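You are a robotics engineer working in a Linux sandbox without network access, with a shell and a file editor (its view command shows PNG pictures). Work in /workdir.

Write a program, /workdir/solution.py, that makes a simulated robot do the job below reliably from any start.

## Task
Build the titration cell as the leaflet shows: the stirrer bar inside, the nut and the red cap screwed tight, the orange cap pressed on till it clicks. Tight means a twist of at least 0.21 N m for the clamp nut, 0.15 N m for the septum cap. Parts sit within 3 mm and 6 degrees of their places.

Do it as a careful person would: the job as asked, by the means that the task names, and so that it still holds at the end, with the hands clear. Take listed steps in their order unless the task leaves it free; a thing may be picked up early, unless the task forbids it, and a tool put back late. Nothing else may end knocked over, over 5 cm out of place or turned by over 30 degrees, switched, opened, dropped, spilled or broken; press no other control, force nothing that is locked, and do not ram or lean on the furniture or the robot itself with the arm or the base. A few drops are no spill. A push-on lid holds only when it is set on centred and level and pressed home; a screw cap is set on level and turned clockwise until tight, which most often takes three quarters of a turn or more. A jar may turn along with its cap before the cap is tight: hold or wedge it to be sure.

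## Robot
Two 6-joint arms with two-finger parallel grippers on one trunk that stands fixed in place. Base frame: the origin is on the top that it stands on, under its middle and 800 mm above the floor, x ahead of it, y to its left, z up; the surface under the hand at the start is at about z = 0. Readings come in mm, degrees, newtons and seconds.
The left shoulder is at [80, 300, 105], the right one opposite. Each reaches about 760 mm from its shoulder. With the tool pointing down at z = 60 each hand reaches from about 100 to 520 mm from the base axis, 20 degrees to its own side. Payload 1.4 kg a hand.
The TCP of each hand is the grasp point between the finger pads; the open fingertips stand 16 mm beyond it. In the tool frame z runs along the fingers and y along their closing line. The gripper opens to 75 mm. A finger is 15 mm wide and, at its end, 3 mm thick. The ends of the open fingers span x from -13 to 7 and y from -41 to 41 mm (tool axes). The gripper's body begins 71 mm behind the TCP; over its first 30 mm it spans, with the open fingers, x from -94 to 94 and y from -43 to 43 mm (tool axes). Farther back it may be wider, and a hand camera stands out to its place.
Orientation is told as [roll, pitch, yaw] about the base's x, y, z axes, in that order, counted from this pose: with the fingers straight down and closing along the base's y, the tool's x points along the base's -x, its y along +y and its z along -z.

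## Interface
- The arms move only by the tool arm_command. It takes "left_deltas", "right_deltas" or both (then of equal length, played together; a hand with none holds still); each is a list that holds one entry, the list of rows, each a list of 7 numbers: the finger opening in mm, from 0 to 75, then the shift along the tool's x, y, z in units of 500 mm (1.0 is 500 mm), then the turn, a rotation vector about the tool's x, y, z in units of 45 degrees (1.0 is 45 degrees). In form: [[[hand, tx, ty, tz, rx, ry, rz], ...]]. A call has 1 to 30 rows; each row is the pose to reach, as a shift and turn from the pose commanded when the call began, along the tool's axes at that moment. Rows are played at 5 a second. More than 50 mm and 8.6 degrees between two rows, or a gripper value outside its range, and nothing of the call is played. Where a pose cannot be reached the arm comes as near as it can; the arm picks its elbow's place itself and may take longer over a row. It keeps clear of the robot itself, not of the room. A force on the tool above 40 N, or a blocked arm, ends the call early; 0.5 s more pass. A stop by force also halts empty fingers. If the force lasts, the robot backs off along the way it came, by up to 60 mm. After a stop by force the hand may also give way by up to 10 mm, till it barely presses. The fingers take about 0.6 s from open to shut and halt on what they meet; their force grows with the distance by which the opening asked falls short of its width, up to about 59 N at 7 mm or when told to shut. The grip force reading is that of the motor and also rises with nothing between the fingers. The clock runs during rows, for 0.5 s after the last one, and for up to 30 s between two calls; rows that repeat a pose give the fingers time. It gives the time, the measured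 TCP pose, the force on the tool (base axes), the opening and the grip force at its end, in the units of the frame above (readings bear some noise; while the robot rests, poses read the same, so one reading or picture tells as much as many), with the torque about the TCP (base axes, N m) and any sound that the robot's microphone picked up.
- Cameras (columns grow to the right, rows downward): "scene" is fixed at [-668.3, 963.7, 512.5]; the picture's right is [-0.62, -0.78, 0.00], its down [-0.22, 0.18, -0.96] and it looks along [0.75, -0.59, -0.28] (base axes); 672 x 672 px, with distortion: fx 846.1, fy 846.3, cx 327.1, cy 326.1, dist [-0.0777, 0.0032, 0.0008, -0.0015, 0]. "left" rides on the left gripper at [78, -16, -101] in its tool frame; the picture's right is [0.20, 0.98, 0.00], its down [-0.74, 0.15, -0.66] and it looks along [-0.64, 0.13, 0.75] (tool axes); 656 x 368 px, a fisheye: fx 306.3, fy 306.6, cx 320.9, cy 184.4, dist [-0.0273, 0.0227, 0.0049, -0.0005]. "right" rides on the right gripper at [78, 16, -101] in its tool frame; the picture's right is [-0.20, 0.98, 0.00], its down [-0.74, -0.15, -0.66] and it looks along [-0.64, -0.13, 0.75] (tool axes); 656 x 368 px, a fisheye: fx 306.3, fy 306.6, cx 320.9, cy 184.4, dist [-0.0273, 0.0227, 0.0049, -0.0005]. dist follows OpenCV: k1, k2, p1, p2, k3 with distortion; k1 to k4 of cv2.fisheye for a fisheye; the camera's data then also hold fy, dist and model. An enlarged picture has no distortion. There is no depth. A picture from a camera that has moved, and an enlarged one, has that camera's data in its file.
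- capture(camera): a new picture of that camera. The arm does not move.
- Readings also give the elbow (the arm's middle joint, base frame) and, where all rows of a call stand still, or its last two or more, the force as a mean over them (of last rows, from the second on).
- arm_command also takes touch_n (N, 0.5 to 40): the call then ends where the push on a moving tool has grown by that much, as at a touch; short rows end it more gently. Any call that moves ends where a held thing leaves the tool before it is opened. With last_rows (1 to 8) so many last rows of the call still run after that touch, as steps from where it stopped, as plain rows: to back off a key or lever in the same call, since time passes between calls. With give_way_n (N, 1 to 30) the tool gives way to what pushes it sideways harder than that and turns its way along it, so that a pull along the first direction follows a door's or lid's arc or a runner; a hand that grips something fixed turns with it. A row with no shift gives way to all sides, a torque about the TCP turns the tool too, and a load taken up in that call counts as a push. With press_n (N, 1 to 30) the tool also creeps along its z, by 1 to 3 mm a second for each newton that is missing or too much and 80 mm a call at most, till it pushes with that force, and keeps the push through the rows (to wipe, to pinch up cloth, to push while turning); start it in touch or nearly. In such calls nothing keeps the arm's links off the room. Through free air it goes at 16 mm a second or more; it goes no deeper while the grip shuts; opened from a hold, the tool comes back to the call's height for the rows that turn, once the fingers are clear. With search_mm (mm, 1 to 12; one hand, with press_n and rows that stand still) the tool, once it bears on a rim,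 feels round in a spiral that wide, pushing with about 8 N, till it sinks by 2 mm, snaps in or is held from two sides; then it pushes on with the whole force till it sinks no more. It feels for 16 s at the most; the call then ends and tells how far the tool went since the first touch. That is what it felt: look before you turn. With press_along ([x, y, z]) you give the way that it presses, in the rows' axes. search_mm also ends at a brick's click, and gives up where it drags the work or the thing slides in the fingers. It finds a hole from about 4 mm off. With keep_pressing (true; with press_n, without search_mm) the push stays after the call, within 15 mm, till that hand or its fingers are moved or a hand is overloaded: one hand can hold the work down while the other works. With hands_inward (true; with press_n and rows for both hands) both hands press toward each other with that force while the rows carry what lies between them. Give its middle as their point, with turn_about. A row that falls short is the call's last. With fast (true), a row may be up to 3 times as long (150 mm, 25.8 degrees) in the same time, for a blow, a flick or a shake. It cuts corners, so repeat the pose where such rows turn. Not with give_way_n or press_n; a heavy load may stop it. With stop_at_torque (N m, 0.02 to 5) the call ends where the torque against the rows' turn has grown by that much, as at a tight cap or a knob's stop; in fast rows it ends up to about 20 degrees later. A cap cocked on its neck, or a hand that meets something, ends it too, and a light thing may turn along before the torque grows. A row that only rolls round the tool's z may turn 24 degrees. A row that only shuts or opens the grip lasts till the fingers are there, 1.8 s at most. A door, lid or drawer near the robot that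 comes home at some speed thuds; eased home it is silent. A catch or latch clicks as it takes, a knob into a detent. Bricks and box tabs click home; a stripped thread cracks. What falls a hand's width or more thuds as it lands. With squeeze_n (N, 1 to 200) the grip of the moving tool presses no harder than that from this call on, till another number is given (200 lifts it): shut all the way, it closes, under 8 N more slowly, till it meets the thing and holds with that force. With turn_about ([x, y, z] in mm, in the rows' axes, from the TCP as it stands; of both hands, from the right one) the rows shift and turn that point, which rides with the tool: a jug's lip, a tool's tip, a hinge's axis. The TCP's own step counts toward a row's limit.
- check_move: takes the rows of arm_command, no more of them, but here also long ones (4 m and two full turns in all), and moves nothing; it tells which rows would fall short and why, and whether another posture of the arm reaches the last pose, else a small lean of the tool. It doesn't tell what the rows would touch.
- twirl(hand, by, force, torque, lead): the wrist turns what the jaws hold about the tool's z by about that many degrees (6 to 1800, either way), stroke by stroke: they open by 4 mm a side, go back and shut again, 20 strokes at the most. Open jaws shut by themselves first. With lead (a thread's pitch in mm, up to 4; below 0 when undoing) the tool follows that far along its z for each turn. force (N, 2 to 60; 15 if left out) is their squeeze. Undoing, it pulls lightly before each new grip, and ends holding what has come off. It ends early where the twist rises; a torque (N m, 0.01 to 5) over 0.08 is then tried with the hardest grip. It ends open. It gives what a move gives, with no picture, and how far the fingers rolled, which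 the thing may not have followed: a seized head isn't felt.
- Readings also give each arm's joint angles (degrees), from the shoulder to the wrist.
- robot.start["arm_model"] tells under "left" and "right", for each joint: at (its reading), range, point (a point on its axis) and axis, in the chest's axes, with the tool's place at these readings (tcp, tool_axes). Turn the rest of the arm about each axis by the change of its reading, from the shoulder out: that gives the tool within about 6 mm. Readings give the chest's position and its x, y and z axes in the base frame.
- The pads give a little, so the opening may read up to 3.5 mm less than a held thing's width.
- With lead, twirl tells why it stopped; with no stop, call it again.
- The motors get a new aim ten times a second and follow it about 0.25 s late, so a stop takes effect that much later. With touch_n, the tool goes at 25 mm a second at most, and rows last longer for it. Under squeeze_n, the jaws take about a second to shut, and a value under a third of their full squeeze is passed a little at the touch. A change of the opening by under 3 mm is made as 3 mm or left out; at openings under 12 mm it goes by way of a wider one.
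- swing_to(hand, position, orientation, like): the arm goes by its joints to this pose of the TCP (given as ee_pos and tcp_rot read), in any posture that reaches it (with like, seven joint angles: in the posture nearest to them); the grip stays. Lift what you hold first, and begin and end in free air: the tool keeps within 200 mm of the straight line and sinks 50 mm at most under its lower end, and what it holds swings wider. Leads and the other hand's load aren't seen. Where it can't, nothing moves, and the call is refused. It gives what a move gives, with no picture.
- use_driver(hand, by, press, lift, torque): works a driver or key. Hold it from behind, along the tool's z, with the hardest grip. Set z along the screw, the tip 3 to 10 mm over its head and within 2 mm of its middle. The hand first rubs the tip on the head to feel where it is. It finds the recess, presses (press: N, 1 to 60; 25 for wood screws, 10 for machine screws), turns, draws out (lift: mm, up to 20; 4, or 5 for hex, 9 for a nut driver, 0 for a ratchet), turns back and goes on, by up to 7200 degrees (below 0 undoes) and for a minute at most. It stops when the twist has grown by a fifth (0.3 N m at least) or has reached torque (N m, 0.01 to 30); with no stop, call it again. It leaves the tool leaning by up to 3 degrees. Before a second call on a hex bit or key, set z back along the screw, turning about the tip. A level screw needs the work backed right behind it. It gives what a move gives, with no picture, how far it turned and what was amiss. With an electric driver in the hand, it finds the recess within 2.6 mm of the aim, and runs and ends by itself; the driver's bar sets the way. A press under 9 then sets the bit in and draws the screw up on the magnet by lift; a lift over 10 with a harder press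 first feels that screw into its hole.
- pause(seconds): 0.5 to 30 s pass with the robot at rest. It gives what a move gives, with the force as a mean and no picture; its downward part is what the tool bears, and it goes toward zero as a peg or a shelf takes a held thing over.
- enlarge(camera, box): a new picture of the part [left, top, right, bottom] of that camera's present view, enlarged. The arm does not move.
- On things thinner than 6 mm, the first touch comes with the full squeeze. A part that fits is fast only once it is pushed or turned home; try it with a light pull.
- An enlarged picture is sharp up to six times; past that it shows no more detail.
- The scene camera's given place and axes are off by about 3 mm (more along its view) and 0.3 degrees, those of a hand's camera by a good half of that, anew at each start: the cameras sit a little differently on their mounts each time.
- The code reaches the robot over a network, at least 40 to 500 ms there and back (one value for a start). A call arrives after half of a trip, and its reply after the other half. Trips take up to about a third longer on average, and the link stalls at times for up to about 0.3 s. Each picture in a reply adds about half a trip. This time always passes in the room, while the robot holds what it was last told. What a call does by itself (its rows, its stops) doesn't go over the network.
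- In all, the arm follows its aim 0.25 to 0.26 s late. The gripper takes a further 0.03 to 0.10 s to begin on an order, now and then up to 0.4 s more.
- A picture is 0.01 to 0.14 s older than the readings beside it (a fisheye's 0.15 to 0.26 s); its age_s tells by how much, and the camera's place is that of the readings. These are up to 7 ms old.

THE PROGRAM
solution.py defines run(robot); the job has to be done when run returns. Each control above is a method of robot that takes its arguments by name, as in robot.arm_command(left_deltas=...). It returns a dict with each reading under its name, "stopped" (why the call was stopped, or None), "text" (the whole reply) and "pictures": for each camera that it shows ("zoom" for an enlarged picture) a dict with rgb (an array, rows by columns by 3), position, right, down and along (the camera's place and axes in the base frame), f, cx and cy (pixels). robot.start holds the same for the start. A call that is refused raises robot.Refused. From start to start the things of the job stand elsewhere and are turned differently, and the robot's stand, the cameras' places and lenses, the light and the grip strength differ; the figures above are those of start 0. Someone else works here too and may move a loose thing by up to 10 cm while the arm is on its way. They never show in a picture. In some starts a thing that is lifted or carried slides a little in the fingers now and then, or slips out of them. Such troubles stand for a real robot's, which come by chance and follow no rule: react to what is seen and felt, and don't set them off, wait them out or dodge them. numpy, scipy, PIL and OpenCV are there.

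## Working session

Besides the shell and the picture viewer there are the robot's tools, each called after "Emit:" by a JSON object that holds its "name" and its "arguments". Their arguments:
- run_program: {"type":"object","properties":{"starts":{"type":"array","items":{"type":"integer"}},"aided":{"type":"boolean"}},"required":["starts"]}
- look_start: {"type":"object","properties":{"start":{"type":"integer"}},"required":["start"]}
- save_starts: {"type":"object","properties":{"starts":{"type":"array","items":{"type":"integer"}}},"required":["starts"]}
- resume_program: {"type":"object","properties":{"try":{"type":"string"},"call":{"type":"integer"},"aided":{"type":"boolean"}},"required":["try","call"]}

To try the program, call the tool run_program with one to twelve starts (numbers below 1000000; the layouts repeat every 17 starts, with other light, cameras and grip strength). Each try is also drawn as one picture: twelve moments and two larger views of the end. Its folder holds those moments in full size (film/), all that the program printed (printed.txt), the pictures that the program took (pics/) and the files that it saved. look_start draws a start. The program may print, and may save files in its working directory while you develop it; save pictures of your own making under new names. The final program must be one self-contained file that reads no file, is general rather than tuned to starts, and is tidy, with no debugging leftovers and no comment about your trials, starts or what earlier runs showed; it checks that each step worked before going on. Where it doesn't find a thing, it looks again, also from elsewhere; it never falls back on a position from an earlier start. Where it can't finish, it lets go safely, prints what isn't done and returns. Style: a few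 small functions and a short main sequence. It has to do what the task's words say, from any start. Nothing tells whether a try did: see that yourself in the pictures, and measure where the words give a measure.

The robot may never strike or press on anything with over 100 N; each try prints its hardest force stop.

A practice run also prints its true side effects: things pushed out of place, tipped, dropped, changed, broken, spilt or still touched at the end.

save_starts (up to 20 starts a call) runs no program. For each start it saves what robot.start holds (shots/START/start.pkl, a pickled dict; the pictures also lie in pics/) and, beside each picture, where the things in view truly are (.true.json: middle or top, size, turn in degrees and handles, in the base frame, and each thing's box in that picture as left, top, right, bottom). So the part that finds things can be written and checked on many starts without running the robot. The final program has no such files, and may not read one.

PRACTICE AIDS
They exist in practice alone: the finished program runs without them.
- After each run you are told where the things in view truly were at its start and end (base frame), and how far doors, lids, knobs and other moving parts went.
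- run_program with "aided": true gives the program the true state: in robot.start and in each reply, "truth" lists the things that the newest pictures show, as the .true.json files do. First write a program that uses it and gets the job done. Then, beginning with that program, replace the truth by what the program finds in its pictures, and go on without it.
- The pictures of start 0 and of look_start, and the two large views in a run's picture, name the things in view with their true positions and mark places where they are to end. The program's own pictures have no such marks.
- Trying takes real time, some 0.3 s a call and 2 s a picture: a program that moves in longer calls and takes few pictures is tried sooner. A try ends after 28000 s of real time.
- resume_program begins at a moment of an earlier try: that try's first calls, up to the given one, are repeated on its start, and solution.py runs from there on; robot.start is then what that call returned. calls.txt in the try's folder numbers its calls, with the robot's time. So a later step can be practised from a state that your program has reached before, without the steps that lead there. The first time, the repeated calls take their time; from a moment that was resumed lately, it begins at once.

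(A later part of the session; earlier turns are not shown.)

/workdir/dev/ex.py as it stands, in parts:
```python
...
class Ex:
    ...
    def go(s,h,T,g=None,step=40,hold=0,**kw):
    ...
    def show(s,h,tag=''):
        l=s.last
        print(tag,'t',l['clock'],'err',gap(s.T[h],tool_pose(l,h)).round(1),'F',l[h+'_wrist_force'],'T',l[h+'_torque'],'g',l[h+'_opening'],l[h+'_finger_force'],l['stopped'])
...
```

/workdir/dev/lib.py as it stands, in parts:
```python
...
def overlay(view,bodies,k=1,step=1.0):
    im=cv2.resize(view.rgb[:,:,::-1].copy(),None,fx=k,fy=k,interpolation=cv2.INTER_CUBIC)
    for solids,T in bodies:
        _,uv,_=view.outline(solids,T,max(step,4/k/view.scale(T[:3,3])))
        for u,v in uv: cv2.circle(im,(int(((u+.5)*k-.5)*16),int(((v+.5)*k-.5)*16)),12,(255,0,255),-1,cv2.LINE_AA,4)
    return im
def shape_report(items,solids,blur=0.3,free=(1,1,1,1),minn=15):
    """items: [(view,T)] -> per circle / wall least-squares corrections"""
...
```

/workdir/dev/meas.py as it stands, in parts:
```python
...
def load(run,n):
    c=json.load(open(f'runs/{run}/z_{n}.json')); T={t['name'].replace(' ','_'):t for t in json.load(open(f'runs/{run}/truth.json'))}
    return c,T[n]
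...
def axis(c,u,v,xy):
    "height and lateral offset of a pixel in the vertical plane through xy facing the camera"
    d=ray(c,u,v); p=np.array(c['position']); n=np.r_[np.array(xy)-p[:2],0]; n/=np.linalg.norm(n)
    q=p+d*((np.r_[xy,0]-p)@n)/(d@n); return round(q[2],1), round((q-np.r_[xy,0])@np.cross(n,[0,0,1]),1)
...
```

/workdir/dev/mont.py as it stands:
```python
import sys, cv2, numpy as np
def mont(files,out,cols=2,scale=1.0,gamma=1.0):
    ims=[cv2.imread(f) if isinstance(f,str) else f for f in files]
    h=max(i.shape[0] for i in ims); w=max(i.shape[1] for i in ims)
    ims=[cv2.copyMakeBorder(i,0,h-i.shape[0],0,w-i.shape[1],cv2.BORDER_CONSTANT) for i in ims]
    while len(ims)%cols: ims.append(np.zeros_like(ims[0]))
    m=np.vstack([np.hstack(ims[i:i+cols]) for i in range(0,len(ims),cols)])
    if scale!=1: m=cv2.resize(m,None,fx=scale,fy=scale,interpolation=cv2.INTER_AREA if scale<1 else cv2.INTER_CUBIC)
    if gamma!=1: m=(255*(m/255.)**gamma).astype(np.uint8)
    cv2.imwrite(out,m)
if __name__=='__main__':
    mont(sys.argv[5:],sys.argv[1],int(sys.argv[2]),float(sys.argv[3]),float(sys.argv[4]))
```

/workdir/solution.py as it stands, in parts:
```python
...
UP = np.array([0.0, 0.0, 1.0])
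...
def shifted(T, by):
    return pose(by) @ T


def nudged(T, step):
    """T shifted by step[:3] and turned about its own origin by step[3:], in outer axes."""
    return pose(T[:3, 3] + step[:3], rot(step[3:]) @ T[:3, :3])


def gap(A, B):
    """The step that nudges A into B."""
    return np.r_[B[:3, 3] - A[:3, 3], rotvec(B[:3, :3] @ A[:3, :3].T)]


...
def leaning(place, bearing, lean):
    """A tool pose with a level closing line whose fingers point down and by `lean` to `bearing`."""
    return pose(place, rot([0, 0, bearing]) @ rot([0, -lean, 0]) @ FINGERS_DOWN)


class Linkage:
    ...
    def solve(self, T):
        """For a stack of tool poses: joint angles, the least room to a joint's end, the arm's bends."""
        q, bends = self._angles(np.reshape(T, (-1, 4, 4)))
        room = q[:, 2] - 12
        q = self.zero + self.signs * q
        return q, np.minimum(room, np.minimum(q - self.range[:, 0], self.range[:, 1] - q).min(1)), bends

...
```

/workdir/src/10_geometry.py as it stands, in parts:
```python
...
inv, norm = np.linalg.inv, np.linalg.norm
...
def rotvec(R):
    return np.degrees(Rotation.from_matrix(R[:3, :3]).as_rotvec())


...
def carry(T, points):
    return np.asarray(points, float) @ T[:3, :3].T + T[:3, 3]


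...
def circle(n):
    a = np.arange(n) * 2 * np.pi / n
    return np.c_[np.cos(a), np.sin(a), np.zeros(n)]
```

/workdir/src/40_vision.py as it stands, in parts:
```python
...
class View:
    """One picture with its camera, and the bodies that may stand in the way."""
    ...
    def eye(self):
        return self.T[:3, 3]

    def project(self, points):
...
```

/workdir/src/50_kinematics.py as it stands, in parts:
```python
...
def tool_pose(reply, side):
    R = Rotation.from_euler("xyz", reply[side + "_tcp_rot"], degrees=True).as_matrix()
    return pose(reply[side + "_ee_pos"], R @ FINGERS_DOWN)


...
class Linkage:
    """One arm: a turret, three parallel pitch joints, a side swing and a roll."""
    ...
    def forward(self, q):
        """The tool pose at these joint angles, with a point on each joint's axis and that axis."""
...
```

```bash
cd /workdir; cat > dev/t7.py <<'EOF'
exec(open('/workdir/dev/lib.py').read())
D=pickle.load(open('runs/006_start6/log.pkl','rb')); L=D['log']
def grid(i,plane):
    v=View(L[i]['pic']); T=tool_pose(L[i]['read'],'left'); im=(255*(v.rgb[:,:,::-1]/255.)**.55).astype(np.uint8).copy()
    print(i,carry(inv(T),v.eye))
    for a in range(-100,101,20):
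        for z in range(-160,21,20):
            p=[a,0,z] if plane=='x' else [0,a,z]
            u=v.project(carry(T,p)); cv2.circle(im,tuple(int(x) for x in u),3 if a==0 or z==0 else 2,(0,0,255) if a==0 or z==0 else (0,255,255),-1)
    return im
mont([grid(21,'x'),grid(11,'y'),grid(26,'y'),grid(16,'y')],'pics/a.png',2)
EOF
python3 dev/t7.py
```

```text
21 [  15.97  535.18 -194.86]
11 [ 530.61  -50.82 -199.5 ]
26 [-181.71   17.72  262.83]
16 [ 531.44  -52.35 -197.64]
```

View /workdir/pics/a.png

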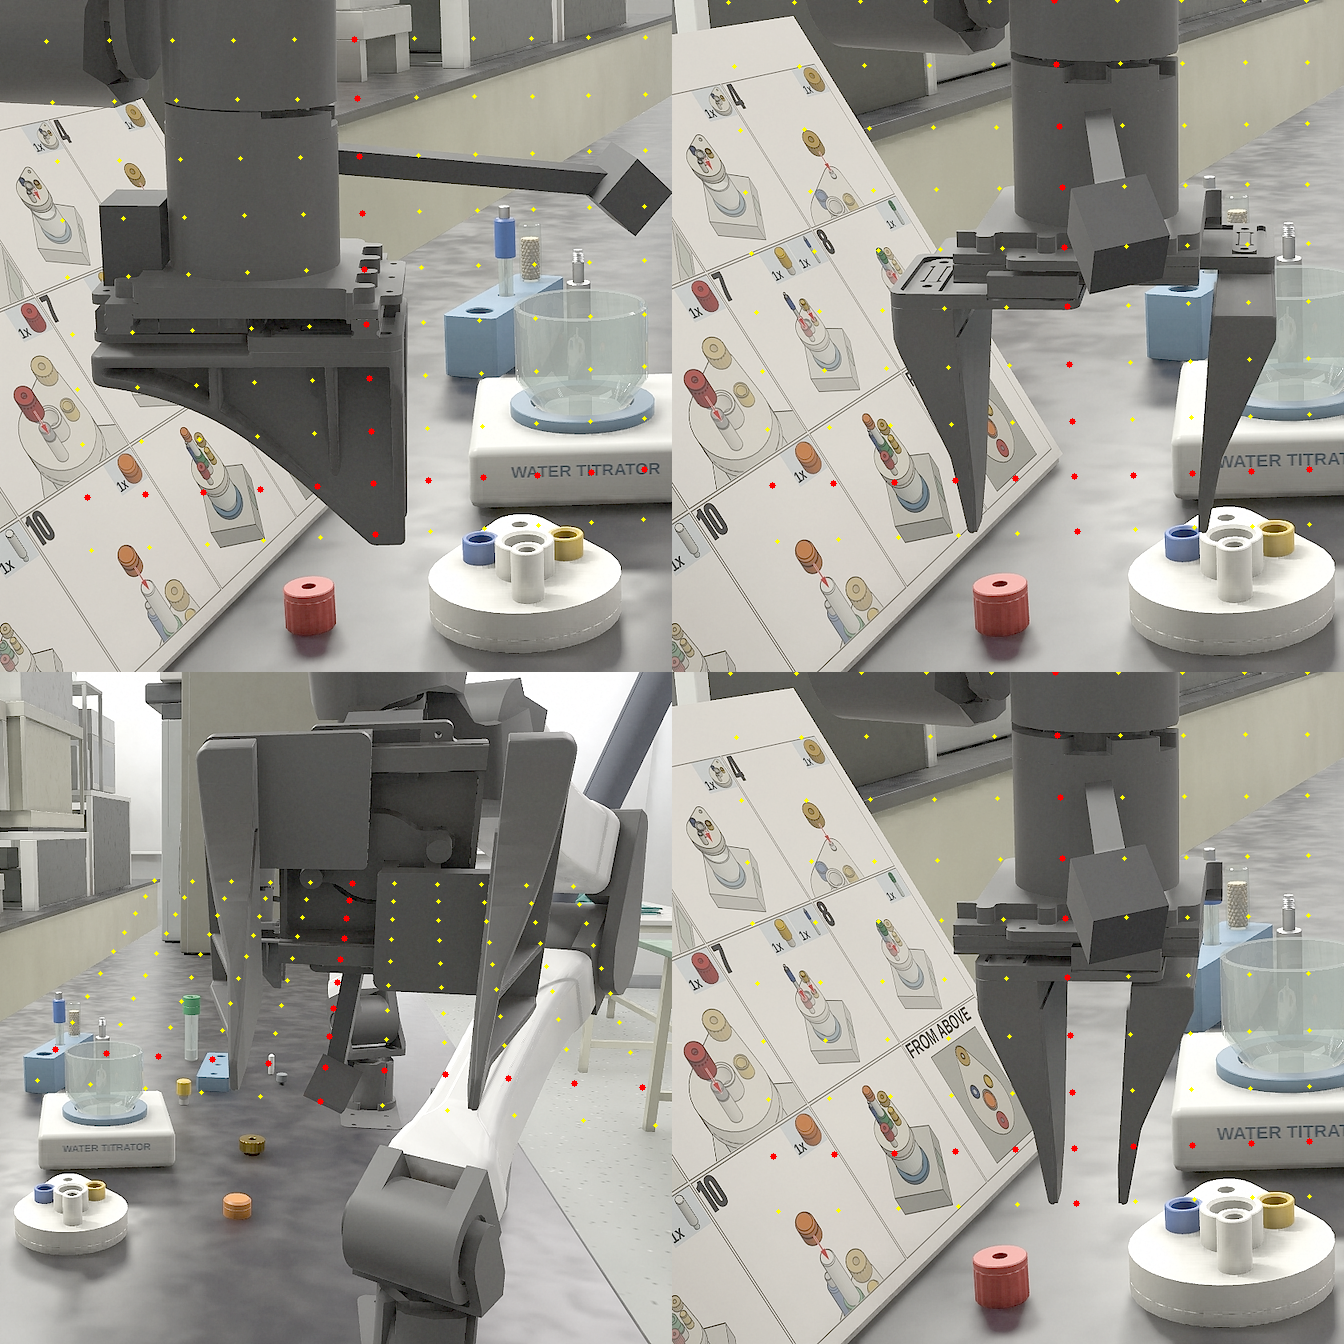

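```bash
cd /workdir; cat > dev/t7.py <<'EOF'
exec(open('/workdir/dev/lib.py').read())
D=pickle.load(open('runs/006_start6/log.pkl','rb')); L=D['log']
g=lambda i:(255*(L[i]['pic']['rgb'][:,:,::-1]/255.)**.55).astype(np.uint8)
mont([g(22),g(17),g(27),g(34)],'pics/a.png',2)
EOF
python3 dev/t7.py
```

```text
(no output)
```

View /workdir/pics/a.png

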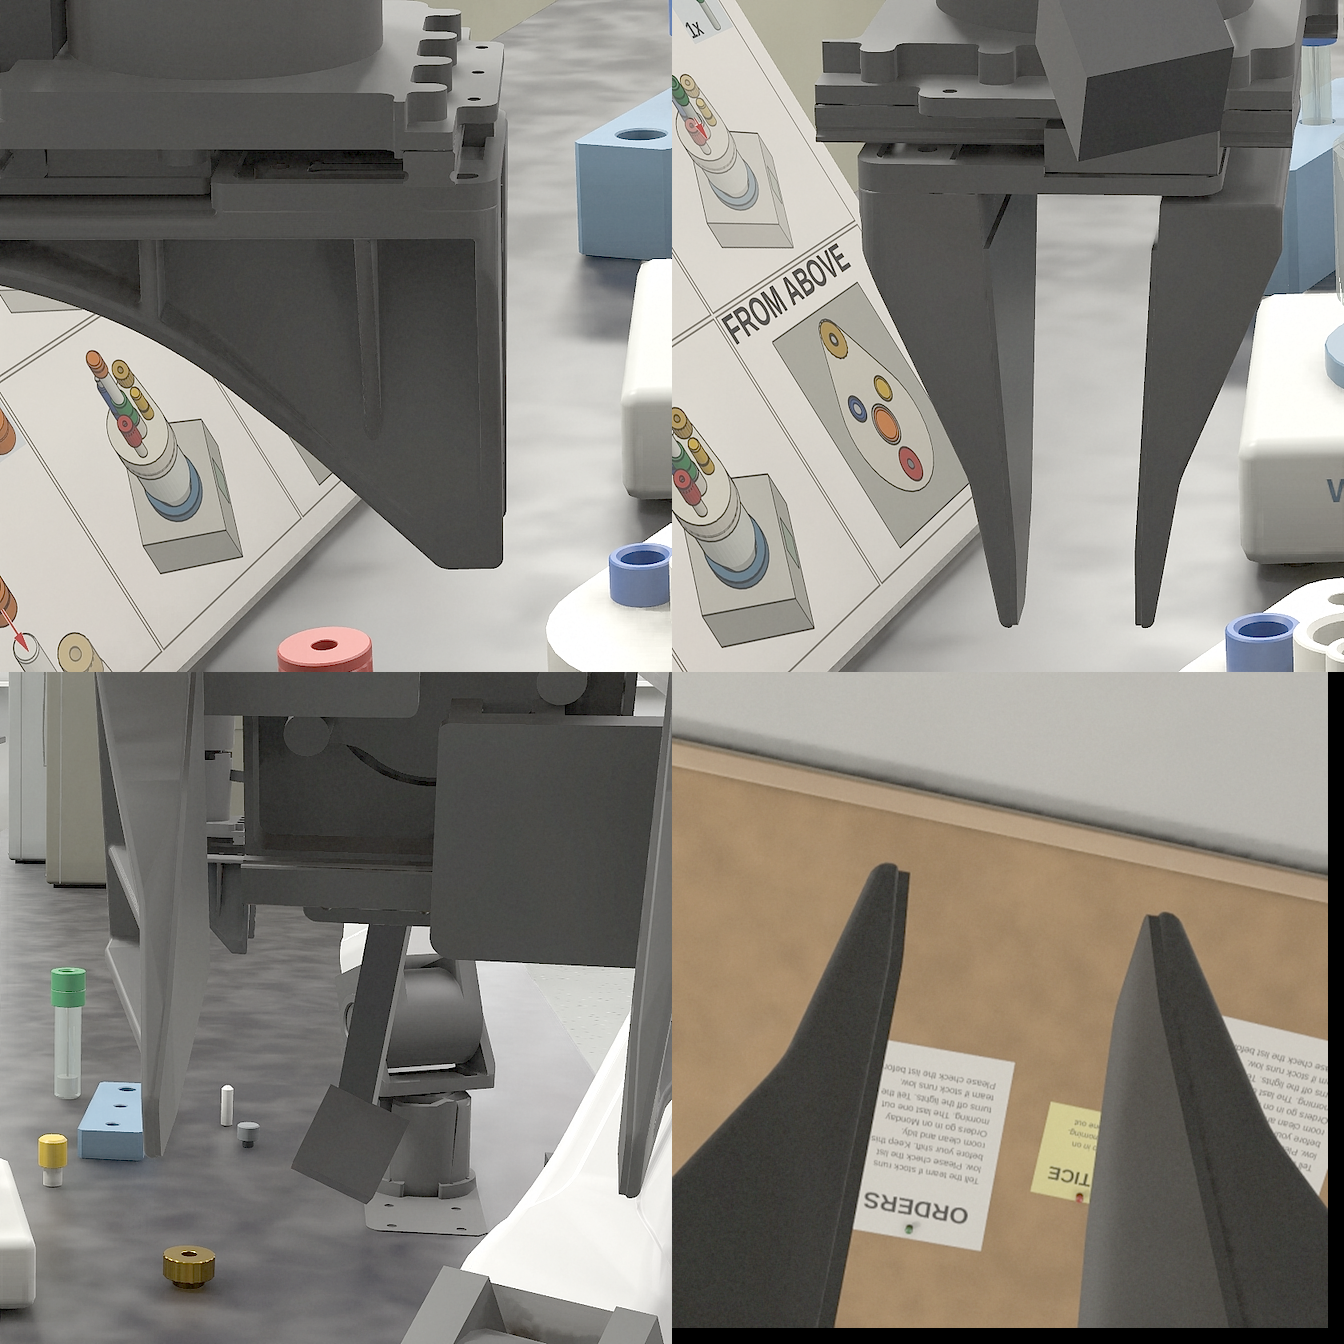

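```bash
cd /workdir; cat > dev/t8.py <<'EOF'
exec(open('/workdir/dev/lib.py').read())
D=pickle.load(open('runs/006_start6/log.pkl','rb')); L=D['log']
st=pickle.load(open('shots/6/start.pkl','rb')); C=inv(tool_pose(st,'left'))@View(st['pictures']['left']).T; print(C[:3,3])
p=L[34]['pic']
for n,(u,v) in dict(padL=(909,873),outL=(885,864),kinkL=(788,1055),inL=(835,1326),out2L=(672,1175),padR=(1149,916),outR=(1172,914),kinkR=(1275,1145),inR=(1240,1326),out2R=(1326,1205)).items():
    d=C[:3,:3]@[(u-672-p['cx'])/p['f'],(v-672-p['cy'])/p['f'],1]; print(n,C[:3,3]+d*(7-C[0,3])/d[0])
Cs=[];ims=[]
for s in range(17):
    st=pickle.load(open(f'shots/{s}/start.pkl','rb')); Cs.append([(inv(tool_pose(st,h))@View(st['pictures'][h]).T) for h in('left','right')])
Cs=np.array(Cs); print(Cs[:,:,:3,3].mean(0),Cs[:,:,:3,3].std(0)); print(np.std([rotvec(inv(Cs[0,0])@c) for c in Cs[:,0]],0))
for s in(0,1,2,3,4,5,6,7):
    st=pickle.load(open(f'shots/{s}/start.pkl','rb')); v=View(st['pictures']['left']); T=tool_pose(st,'left')
    for y in(-37.5,37.5):
        u=v.project(carry(T,[7,y,16])); c=(236,127) if y<0 else (402,155); im=cv2.resize((255*(v.rgb[c[1]-12:c[1]+12,c[0]-12:c[0]+12,::-1]/255)**.5).astype(np.uint8),None,fx=7,fy=7,interpolation=cv2.INTER_CUBIC)
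        cv2.circle(im,tuple(((u-c+12.5)*7).astype(int)),3,(0,0,255),-1); ims.append(im)
mont(ims[::2]+ims[1::2],'pics/a.png',8)
EOF
python3 dev/t8.py
```

```text
[  78.14  -15.57 -101.05]
padL [ 7.   -8.35 12.76]
outL [  7.   -10.36  13.47]
kinkL [  7.   -15.68 -12.89]
inL [  7.   -10.59 -36.9 ]
out2L [  7.   -21.56 -26.38]
padR [ 7.   11.76 12.67]
outR [ 7.  13.8 13.6]
kinkR [  7.    19.08 -14.23]
inR [  7.    14.41 -32.29]
out2R [  7.    22.   -19.77]
[[  77.56  -16.39 -101.06]
 [  77.16   16.19 -100.53]] [[0.67 0.66 0.11]
 [1.18 1.23 0.16]]
[0.04 0.04 0.05]
```

View /workdir/pics/a.png

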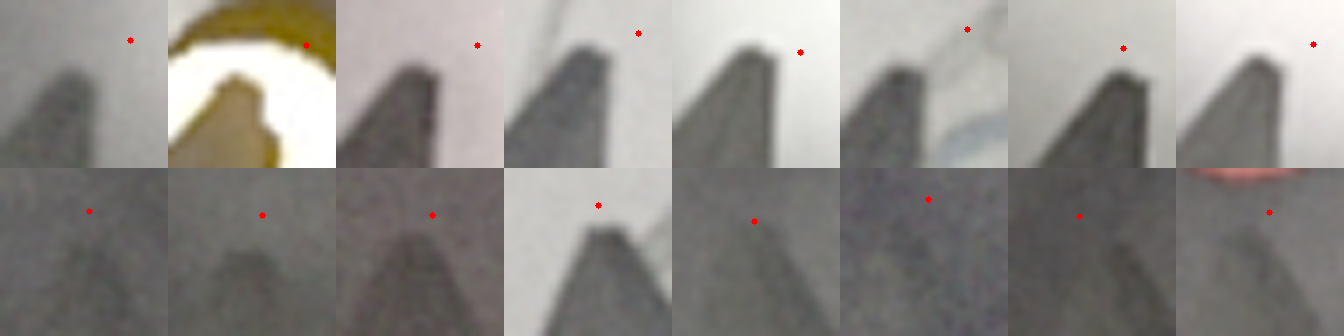

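```bash
cd /workdir; cat > dev/t9.py <<'EOF'
exec(open('/workdir/dev/lib.py').read())
for run in('005_start12','005_start29'):
    D=pickle.load(open(f'runs/{run}/log.pkl','rb')); L=D['log']
    for h in('left','right'):
        K=Linkage(D['start'],h); A=[];b=[];fk=[];dz=[]
        for i,l in enumerate(L):
            if l['cam']!=h or l['zoom']: continue
            T=tool_pose(l['read'],h); A.append(np.c_[T[:3,:3],np.eye(3)]); b.append(l['pic']['position']-T[:3,3])
            if i+1<len(L) and L[i+1]['zoom']: dz.append(L[i+1]['pic']['position']-l['pic']['position'])
        A=np.vstack(A); b=np.ravel(b); x=np.linalg.lstsq(A,b,rcond=None)[0]; print(run,h,x,(A@x-b).reshape(-1,3).std(0),'zoom-full',np.std(dz,0))
        Cc=np.mean([ (inv(tool_pose(l['read'],h))@View(l['pic']).T)[:3,3] for l in L if l['cam']==h],0)
        qq=lambda l:np.array(l['read'][h+'_joint angles'])[[0,1,3,4,5,6]]
        print('   FK cam',np.std([ (inv(K.forward(qq(l))[0])@View(l['pic']).T)[:3,3] for l in L if l['cam']==h],0))
EOF
python3 dev/t9.py
```

```text
005_start12 left [  77.66  -16.07 -101.14    0.88    0.     -0.17] [0.12 0.17 0.18] zoom-full [0.03 0.02 0.02]
   FK cam [0.32 0.71 0.29]
005_start12 right [  77.7    16.04 -100.87   -0.13    1.55   -0.24] [0.17 0.16 0.17] zoom-full [0.03 0.03 0.05]
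   FK cam [0.47 0.77 0.24]
005_start29 left [  77.8   -16.07 -100.97    0.12    1.1     0.11] [0.18 0.18 0.15] zoom-full [0.03 0.03 0.  ]
   FK cam [0.79 0.4  0.32]
005_start29 right [  77.81   16.13 -100.54   -2.05   -0.19   -0.06] [0.25 0.24 0.16] zoom-full [0.13 0.03 0.04]
   FK cam [0.81 0.96 0.51]
```

```bash
cd /workdir
cat > dev/m2.py <<'EOF'
import sys; sys.path.insert(0,'dev')
from meas import *
def M(n,ox,oy,pts):
    c,t=load('004_start6',n); print(n,t['size'],t['foot_top_z'])
    print('   ',[(k,)+tuple(float(x) for x in axis(c,(u-ox*470.4)/.7,(v-oy*470.4)/.7,t['centre'][:2])) for k,u,v in pts])
M('stirrer_bar',0,0,[('top',270,190),('shL',255,198),('shR',286,198),('botL',253,293),('botR',283,293),('foot',262,300)])
M('yellow_stopper',1,0,[('topL',706,180),('shL',700,186),('shR',777,186),('hbL',701,253),('sL',713,306),('sR',764,306)])
M('blue_indicator_electrode',2,0,[('pinL',1184,36),('pinR',1217,36),('pinbL',1185,69),('shL',1170,77),('shR',1234,77),('hbL',1173,190),('gL',1183,250),('gR',1228,250),('holeL',1180,308)])
M('green_generator_electrode',0,1,[('tL',219,543),('shL',217,547),('shR',311,547),('groove',217,594),('hbL',217,636),('gL',227,660),('gR',298,660),('botL',226,878),('footL',232,886),('inner top',234,831),('innerR',290,831),('boreL',239,545),('bore2',247,547)])
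M('clamp_nut',1,1,[('tL',671,682),('shL',668,688),('shR',809,688),('bL',668,738),('cL',693,762),('cR',781,762),('hL',716,683),('hR',760,683)])
M('drying_tube_cap',2,1,[('tL',1153,680),('shL',1140,694),('shR',1289,694),('gr',1140,722),('bL',1139,766)])
EOF
python3 dev/m2.py; P=runs/004_start6; Q=runs/004_start12; python3 dev/mont.py pics/b.png 3 0.7 0.8 $P/z_septum.png $P/z_septum_cap.png $P/z_drying_tube.png $Q/z_drying_tube.png $Q/z_green_generator_electrode.png $Q/z_septum_cap.png
```

```text
stirrer_bar [8.0, 8.0, 30.0] [0.0, 30.0]
    [('top', 27.9, 6.8), ('shL', 25.6, 2.9), ('shR', 25.9, 11.1), ('botL', -0.5, 3.3), ('botR', -0.2, 11.2), ('foot', -2.3, 5.7)]
yellow_stopper [18.0, 18.0, 32.0] [0.0, 32.0]
    [('topL', 29.3, -1.3), ('shL', 27.8, -2.7), ('shR', 28.0, 15.4), ('hbL', 11.4, -2.3), ('sL', -1.7, 0.6), ('sR', -1.5, 12.7)]
blue_indicator_electrode [17.0, 17.0, 118.0] [6.0, 124.0]
    [('pinL', 120.1, 2.2), ('pinR', 119.9, 10.9), ('pinbL', 111.2, 2.2), ('shL', 109.1, -1.8), ('shR', 108.8, 15.1), ('hbL', 78.5, -1.7), ('gL', 62.0, 0.6), ('gR', 61.8, 12.6), ('holeL', 46.1, -0.6)]
green_generator_electrode [26.0, 26.0, 98.0] [0.0, 98.0]
    [('tL', 95.5, -5.9), ('shL', 94.3, -6.4), ('shR', 94.5, 19.7), ('groove', 81.0, -6.3), ('hbL', 69.0, -6.2), ('gL', 62.2, -3.3), ('gR', 62.4, 16.6), ('botL', -0.9, -2.9), ('footL', -3.3, -1.2), ('inner top', 12.8, -0.8), ('innerR', 13.0, 15.0), ('boreL', 94.9, -0.3), ('bore2', 94.4, 1.9)]
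clamp_nut [28.0, 28.0, 17.0] [0.0, 17.0]
    [('tL', 14.4, -7.7), ('shL', 13.1, -8.2), ('shR', 14.3, 19.8), ('bL', 2.5, -8.0), ('cL', -2.4, -2.8), ('cR', -1.7, 14.7), ('hL', 14.5, 1.3), ('hR', 14.9, 10.1)]
drying_tube_cap [25.0, 25.0, 16.0] [0.0, 16.0]
    [('tL', 13.2, -4.7), ('shL', 10.6, -6.9), ('shR', 11.7, 18.2), ('gr', 5.5, -6.7), ('bL', -2.6, -6.7)]
```

View /workdir/pics/b.png

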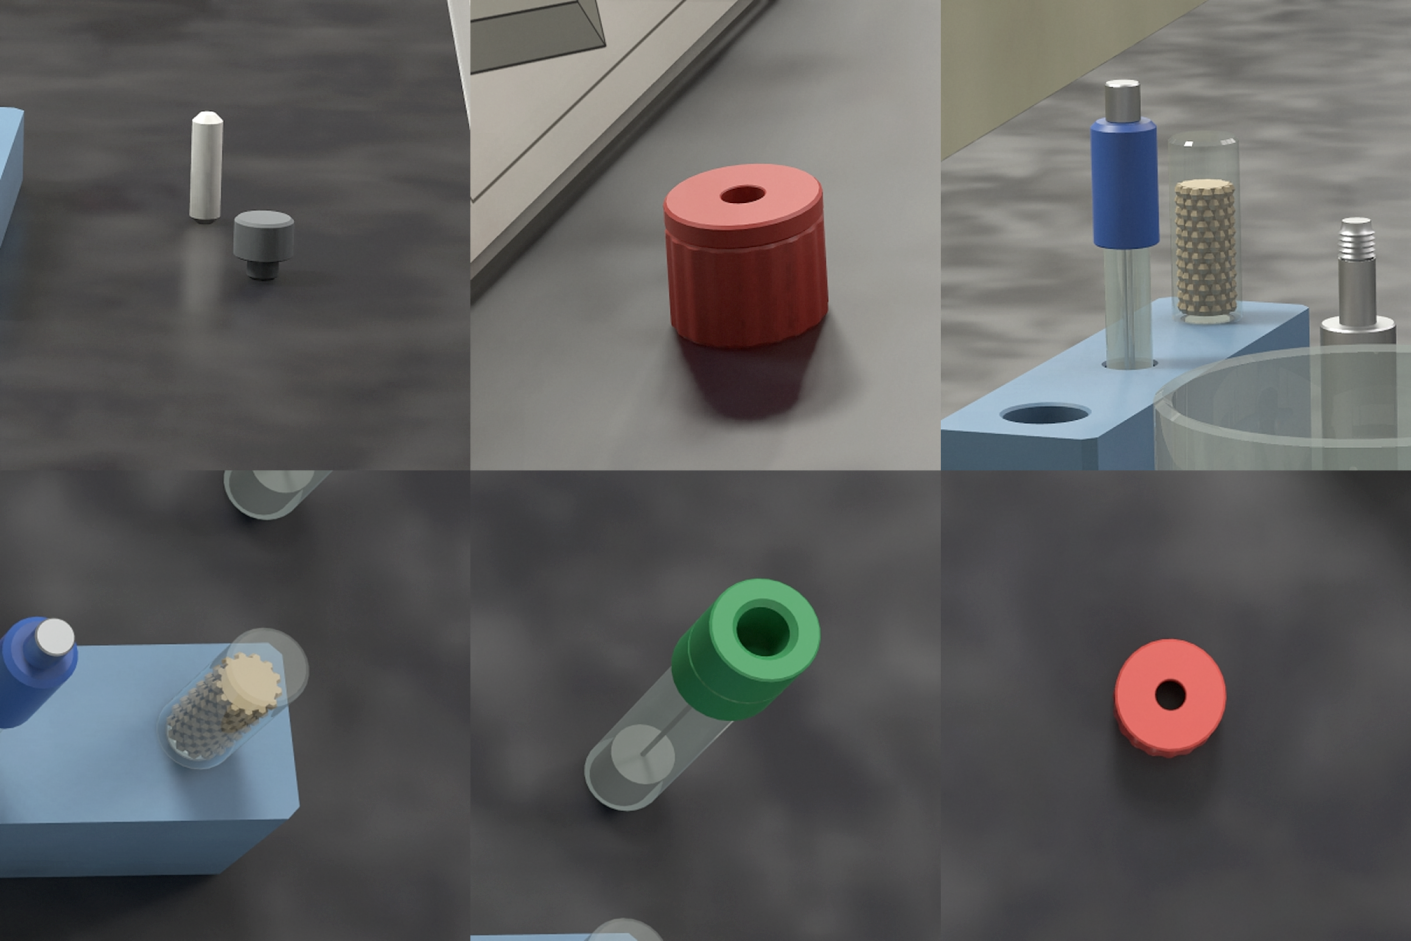

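```bash
cd /workdir; cat > dev/main3.py <<'EOF'
def run(robot):
    np.set_printoptions(precision=1,suppress=True,linewidth=200)
    import sys; sys.stdout=open('log.txt','w')
    e=Ex(robot); h='left'; rng=np.random.default_rng(0); K=e.K[h]
    goal=leaning([340,200,200],-20,25); e.go(h,goal,g=0,hold=1); e.show(h)
    for k in range(3): e.last=robot.pause(seconds=2); e.show(h,'pause')
    for trial in range(4):
        goal=nudged(goal,np.r_[rng.uniform(-10,10,3),rng.uniform(-2,2,3)]); s=''
        for it in range(6):
            err=gap(tool_pose(e.last,h),goal); e.go(h,nudged(e.T[h],err),hold=1); s+=' %s'%gap(goal,tool_pose(e.last,h))[:3]
        print('settle',s,gap(goal,tool_pose(e.last,h))[3:])
    s=''
    for k in range(8):
        goal=shifted(goal,[0,0,-2]); e.go(h,shifted(e.T[h],[0,0,-2])); s+=' %s'%gap(goal,tool_pose(e.last,h))[:3]
    print('down',s); s=''
    for k in range(6):
        goal=shifted(goal,[0,0,2]); e.go(h,shifted(e.T[h],[0,0,2])); s+=' %s'%gap(goal,tool_pose(e.last,h))[:3]
    print('up',s); s=''
    for d in [[0,1,0]]*6+[[0,-1,0]]*6:
        goal=shifted(goal,d); e.go(h,shifted(e.T[h],d)); s+=' %s'%gap(goal,tool_pose(e.last,h))[:3]
    print('side',s)
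    for dz in(-30,30):
      for step in(40,5):
        e.go(h,shifted(e.T[h],[0,0,dz]),step=step); print('lag q',dz,step,(K.solve(tool_pose(e.last,h))[0][0]-K.solve(e.T[h])[0][0])*10,gap(e.T[h],tool_pose(e.last,h)))
    e.go(h,leaning([260,330,150],0,25)); e.go(h,leaning([260,330,45],0,25),hold=2); e.show(h)
    e.go(h,leaning([260,330,0],0,25),step=3,touch_n=4); print(e.last['text'][:60],e.last['left_ee_pos']); e.show(h,'touch')
    for k in range(4): e.go(h,shifted(e.T[h],[0,0,-2]),hold=2); print('push',e.last['left_ee_pos'],e.last['left_wrist_force'])
    for k in range(4): e.go(h,shifted(e.T[h],[0,0,4]),hold=2); print('back',e.last['left_ee_pos'],e.last['left_wrist_force'])
    down=(-UP@e.T[h][:3,:3]).tolist()
    for F in(8,20):
        e.go(h,e.T[h],hold=12,press_n=F,press_along=down); print('press',F,e.last['left_ee_pos'],e.last['left_wrist_force'],[l for l in e.last['text'].split('\n') if not l.startswith(('left_','right_','chest'))])
        e.go(h,e.T[h],hold=3); print(' after',e.last['left_ee_pos'],e.last['left_wrist_force'])
    e.go(h,shifted(e.T[h],[0,0,30])); print(' up30',e.last['left_ee_pos'],e.last['left_wrist_force'])
    sys.stdout.flush()
EOF
cat src/*.py dev/ex.py dev/main3.py > solution.py
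```

```text
(no output)
```

Emit:
{"name": "run_program", "arguments": {"starts": [6], "aided": true}}

```text
start 6: the program ran to its end; ended at 77 s after 74 calls; force stops 0; side effects: none; picture: runs/007_start6/film.png
truly, at the start (base frame, mm): titration stand middle [353.0, -87.0, 67.0], turned -166.0 degrees; cell lid middle [339.0, 112.0, 24.0], turned -162.0 degrees; stirrer bar middle [187.0, -424.0, 15.0], turned -121.0 degrees; septum middle [170.0, -372.0, 8.0], turned 27.0 degrees; yellow stopper middle [290.0, -260.0, 16.0], turned 104.0 degrees; blue indicator electrode middle [478.0, -353.0, 65.0], turned -96.0 degrees; green generator electrode middle [311.0, -493.0, 49.0], turned 23.0 degrees; drying tube middle [472.0, -409.0, 69.0], turned -96.0 degrees; clamp nut middle [192.0, -93.0, 9.0], turned -179.0 degrees; septum cap middle [437.0, 162.0, 11.0], turned -22.0 degrees; drying tube cap middle [195.0, 69.0, 8.0], turned -97.0 degrees; leaflet middle [581.0, 155.0, 133.0], turned -89.0 degrees; stopper holder middle [260.0, -390.0, 11.0], turned -90.0 degrees; electrode holder middle [478.0, -353.0, 25.0], turned -96.0 degrees
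truly, at the end (base frame, mm): titration stand middle [353.0, -87.0, 67.0], turned -166.0 degrees; cell lid middle [339.0, 112.0, 24.0], turned -162.0 degrees; stirrer bar middle [187.0, -424.0, 15.0], turned -121.0 degrees; septum middle [170.0, -372.0, 8.0], turned 27.0 degrees; yellow stopper middle [290.0, -260.0, 16.0], turned 104.0 degrees; blue indicator electrode middle [478.0, -353.0, 65.0], turned -96.0 degrees; green generator electrode middle [311.0, -493.0, 49.0], turned 23.0 degrees; drying tube middle [472.0, -409.0, 69.0], turned -96.0 degrees; clamp nut middle [192.0, -93.0, 9.0], turned -179.0 degrees; septum cap middle [437.0, 162.0, 11.0], turned -22.0 degrees; drying tube cap middle [195.0, 69.0, 8.0], turned -97.0 degrees; stopper holder middle [260.0, -390.0, 11.0], turned -90.0 degrees; leaflet middle [581.0, 155.0, 133.0], turned -89.0 degrees; electrode holder middle [478.0, -353.0, 25.0], turned -96.0 degrees
```

```bash
cd /workdir; cat runs/007_start6/log.txt
```

```text
 t 1.8 err [ 2.4 -0.7 -1.9  0.   0.5 -0.2] F [0.9, -0.2, 1.7] T [0.03, 0.01, -0.03] g 0.0 45.0 None
pause t 4.3 err [ 2.4 -0.7 -2.   0.   0.5 -0.2] F [1.7, -0.1, 1.6] T [-0.03, 0.0, 0.0] g 0.0 44.8 None
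pause t 6.9 err [ 2.3 -0.8 -2.   0.   0.5 -0.2] F [1.0, -0.4, 1.3] T [0.0, 0.01, -0.04] g 0.0 44.2 None
pause t 9.5 err [ 2.3 -0.8 -2.1  0.   0.5 -0.2] F [1.8, -0.4, 0.7] T [-0.02, 0.0, -0.05] g 0.0 43.8 None
settle  [-1.2  1.7  2.4] [-0.9  0.1  2.1] [-0.8 -0.5  0.1] [-0.  -0.6 -0.9] [ 0.1 -0.4 -0.9] [ 0.6 -0.1 -0.8] [ 0.1  0.  -0.2]
settle  [ 0.2  0.1 -0.7] [ 0.2  0.1 -0.6] [ 0.5 -0.3  0.8] [ 0.5 -0.2  0.8] [ 0.  -0.2  0.1] [-0.9  0.3 -1.5] [0.4 0.1 0. ]
settle  [-0.3  2.1  0.2] [-0.2 -0.3 -0.1] [-0.5 -1.3 -0.2] [-0.1 -0.2 -0.1] [-0.   0.1 -0.1] [0.2 0.2 0. ] [-0.   0.1 -0. ]
settle  [0.9 0.1 0.5] [ 0.4 -0.8  0.4] [-0.  -0.3  0.3] [0.4 0.4 0.2] [ 0.2 -0.1 -0.3] [-0.9  0.3 -1.4] [0.  0.1 0.1]
down  [-0.2 -0.2  0.6] [-0.7 -0.1  0.4] [-1.1 -0.1  0. ] [-0.9 -0.2 -0.3] [-1.  -0.3 -0.7] [-0.9  0.1 -1. ] [-0.3  0.5  0.4] [-1.1  0.5  0. ]
up  [-1.3  0.1 -1.9] [-1.4 -0.  -3.9] [-0.5 -0.3 -2.6] [-1.  -0.  -3.5] [-1.  -0.1 -4.4] [-1.4  0.3 -4.3]
side  [-1.3 -0.3 -4.3] [-0.8 -0.8 -4.1] [-0.8 -1.1 -4. ] [-1.4 -1.6 -4. ] [-1.2 -1.7 -4. ] [-1.  -1.8 -3.8] [-1.  -0.8 -3.7] [-1.2 -0.3 -3.7] [-1.2  0.8 -3.7] [-0.9  1.2 -2.4] [-0.9  1.9 -2.3] [-1.3  1.6 -2.2]
lag q -30 40 [-1.9  3.2 -2.5  1.6 -1.  -1.4] [ 0.8  0.6 -0.4  0.   0.2  0. ]
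lag q -30 5 [ 0.1  3.6 -2.5  0.1  0.4 -0.4] [ 1.1 -0.3 -0.5  0.1  0.1 -0. ]
lag q 30 40 [-0.6  1.4  8.8 -6.9  0.1 -1.1] [-0.2  0.5 -4.7  0.1  0.3 -0. ]
lag q 30 5 [ 1.  -5.7  6.7 -4.9 -0.2  0.4] [-1.1 -0.3 -0.2 -0.2 -0.4 -0.1]
 t 60.5 err [ 1.5  2.2 23.6  0.3  0.1  0.1] F [1.6, 0.7, 1.5] T [0.0, 0.03, 0.0] g 0.0 44.6 None
clock: 61.5
left_ee_pos: [261.1, 332.2, 66.1]
left_tcp_rot:  [261.1, 332.2, 66.1]
touch t 61.5 err [ 1.1  2.2 66.1  0.3  0.2  0.1] F [0.7, 0.9, 0.4] T [0.01, 0.0, 0.01] g 0.0 44.6 None
push [261.0, 332.2, 66.0] [0.3, -0.1, 1.0]
push [261.3, 332.2, 66.0] [0.5, 0.2, 0.2]
push [261.3, 332.2, 65.9] [0.0, 0.7, 1.3]
push [261.2, 332.2, 65.9] [0.5, 0.1, 0.5]
back [259.9, 331.9, 65.7] [0.3, -0.1, -0.7]
back [259.4, 331.9, 68.6] [-0.3, 0.0, -1.4]
back [260.7, 331.9, 73.5] [-0.6, 0.1, -0.7]
back [261.0, 332.0, 77.5] [-0.5, 0.0, -0.6]
press 8 [261.8, 332.1, 63.4] [-0.9, 0.6, 0.5] ['clock: 72.7', "left hand out of reach, approached as far as the arm can: row 6 (row 6: the arm would meet the robot's body; short by 0.0 mm and 0.0 degrees)", "left joints allow a turn about the tool's z of: [120.0, -140.0]"]
 after [261.8, 332.1, 63.3] [-0.9, 0.2, 1.4]
press 20 [262.0, 332.1, 61.7] [-0.4, 0.2, 0.4] ['clock: 74.8', "left hand out of reach, approached as far as the arm can: row 1 (row 1: the arm would meet the robot's body; short by 0.0 mm and 0.0 degrees)", "left joints allow a turn about the tool's z of: [120.0, -140.0]"]
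 after [262.0, 332.1, 61.6] [0.2, 0.1, -0.1]
 up30 [260.3, 332.6, 87.2] [-0.2, 0.2, -1.0]
```

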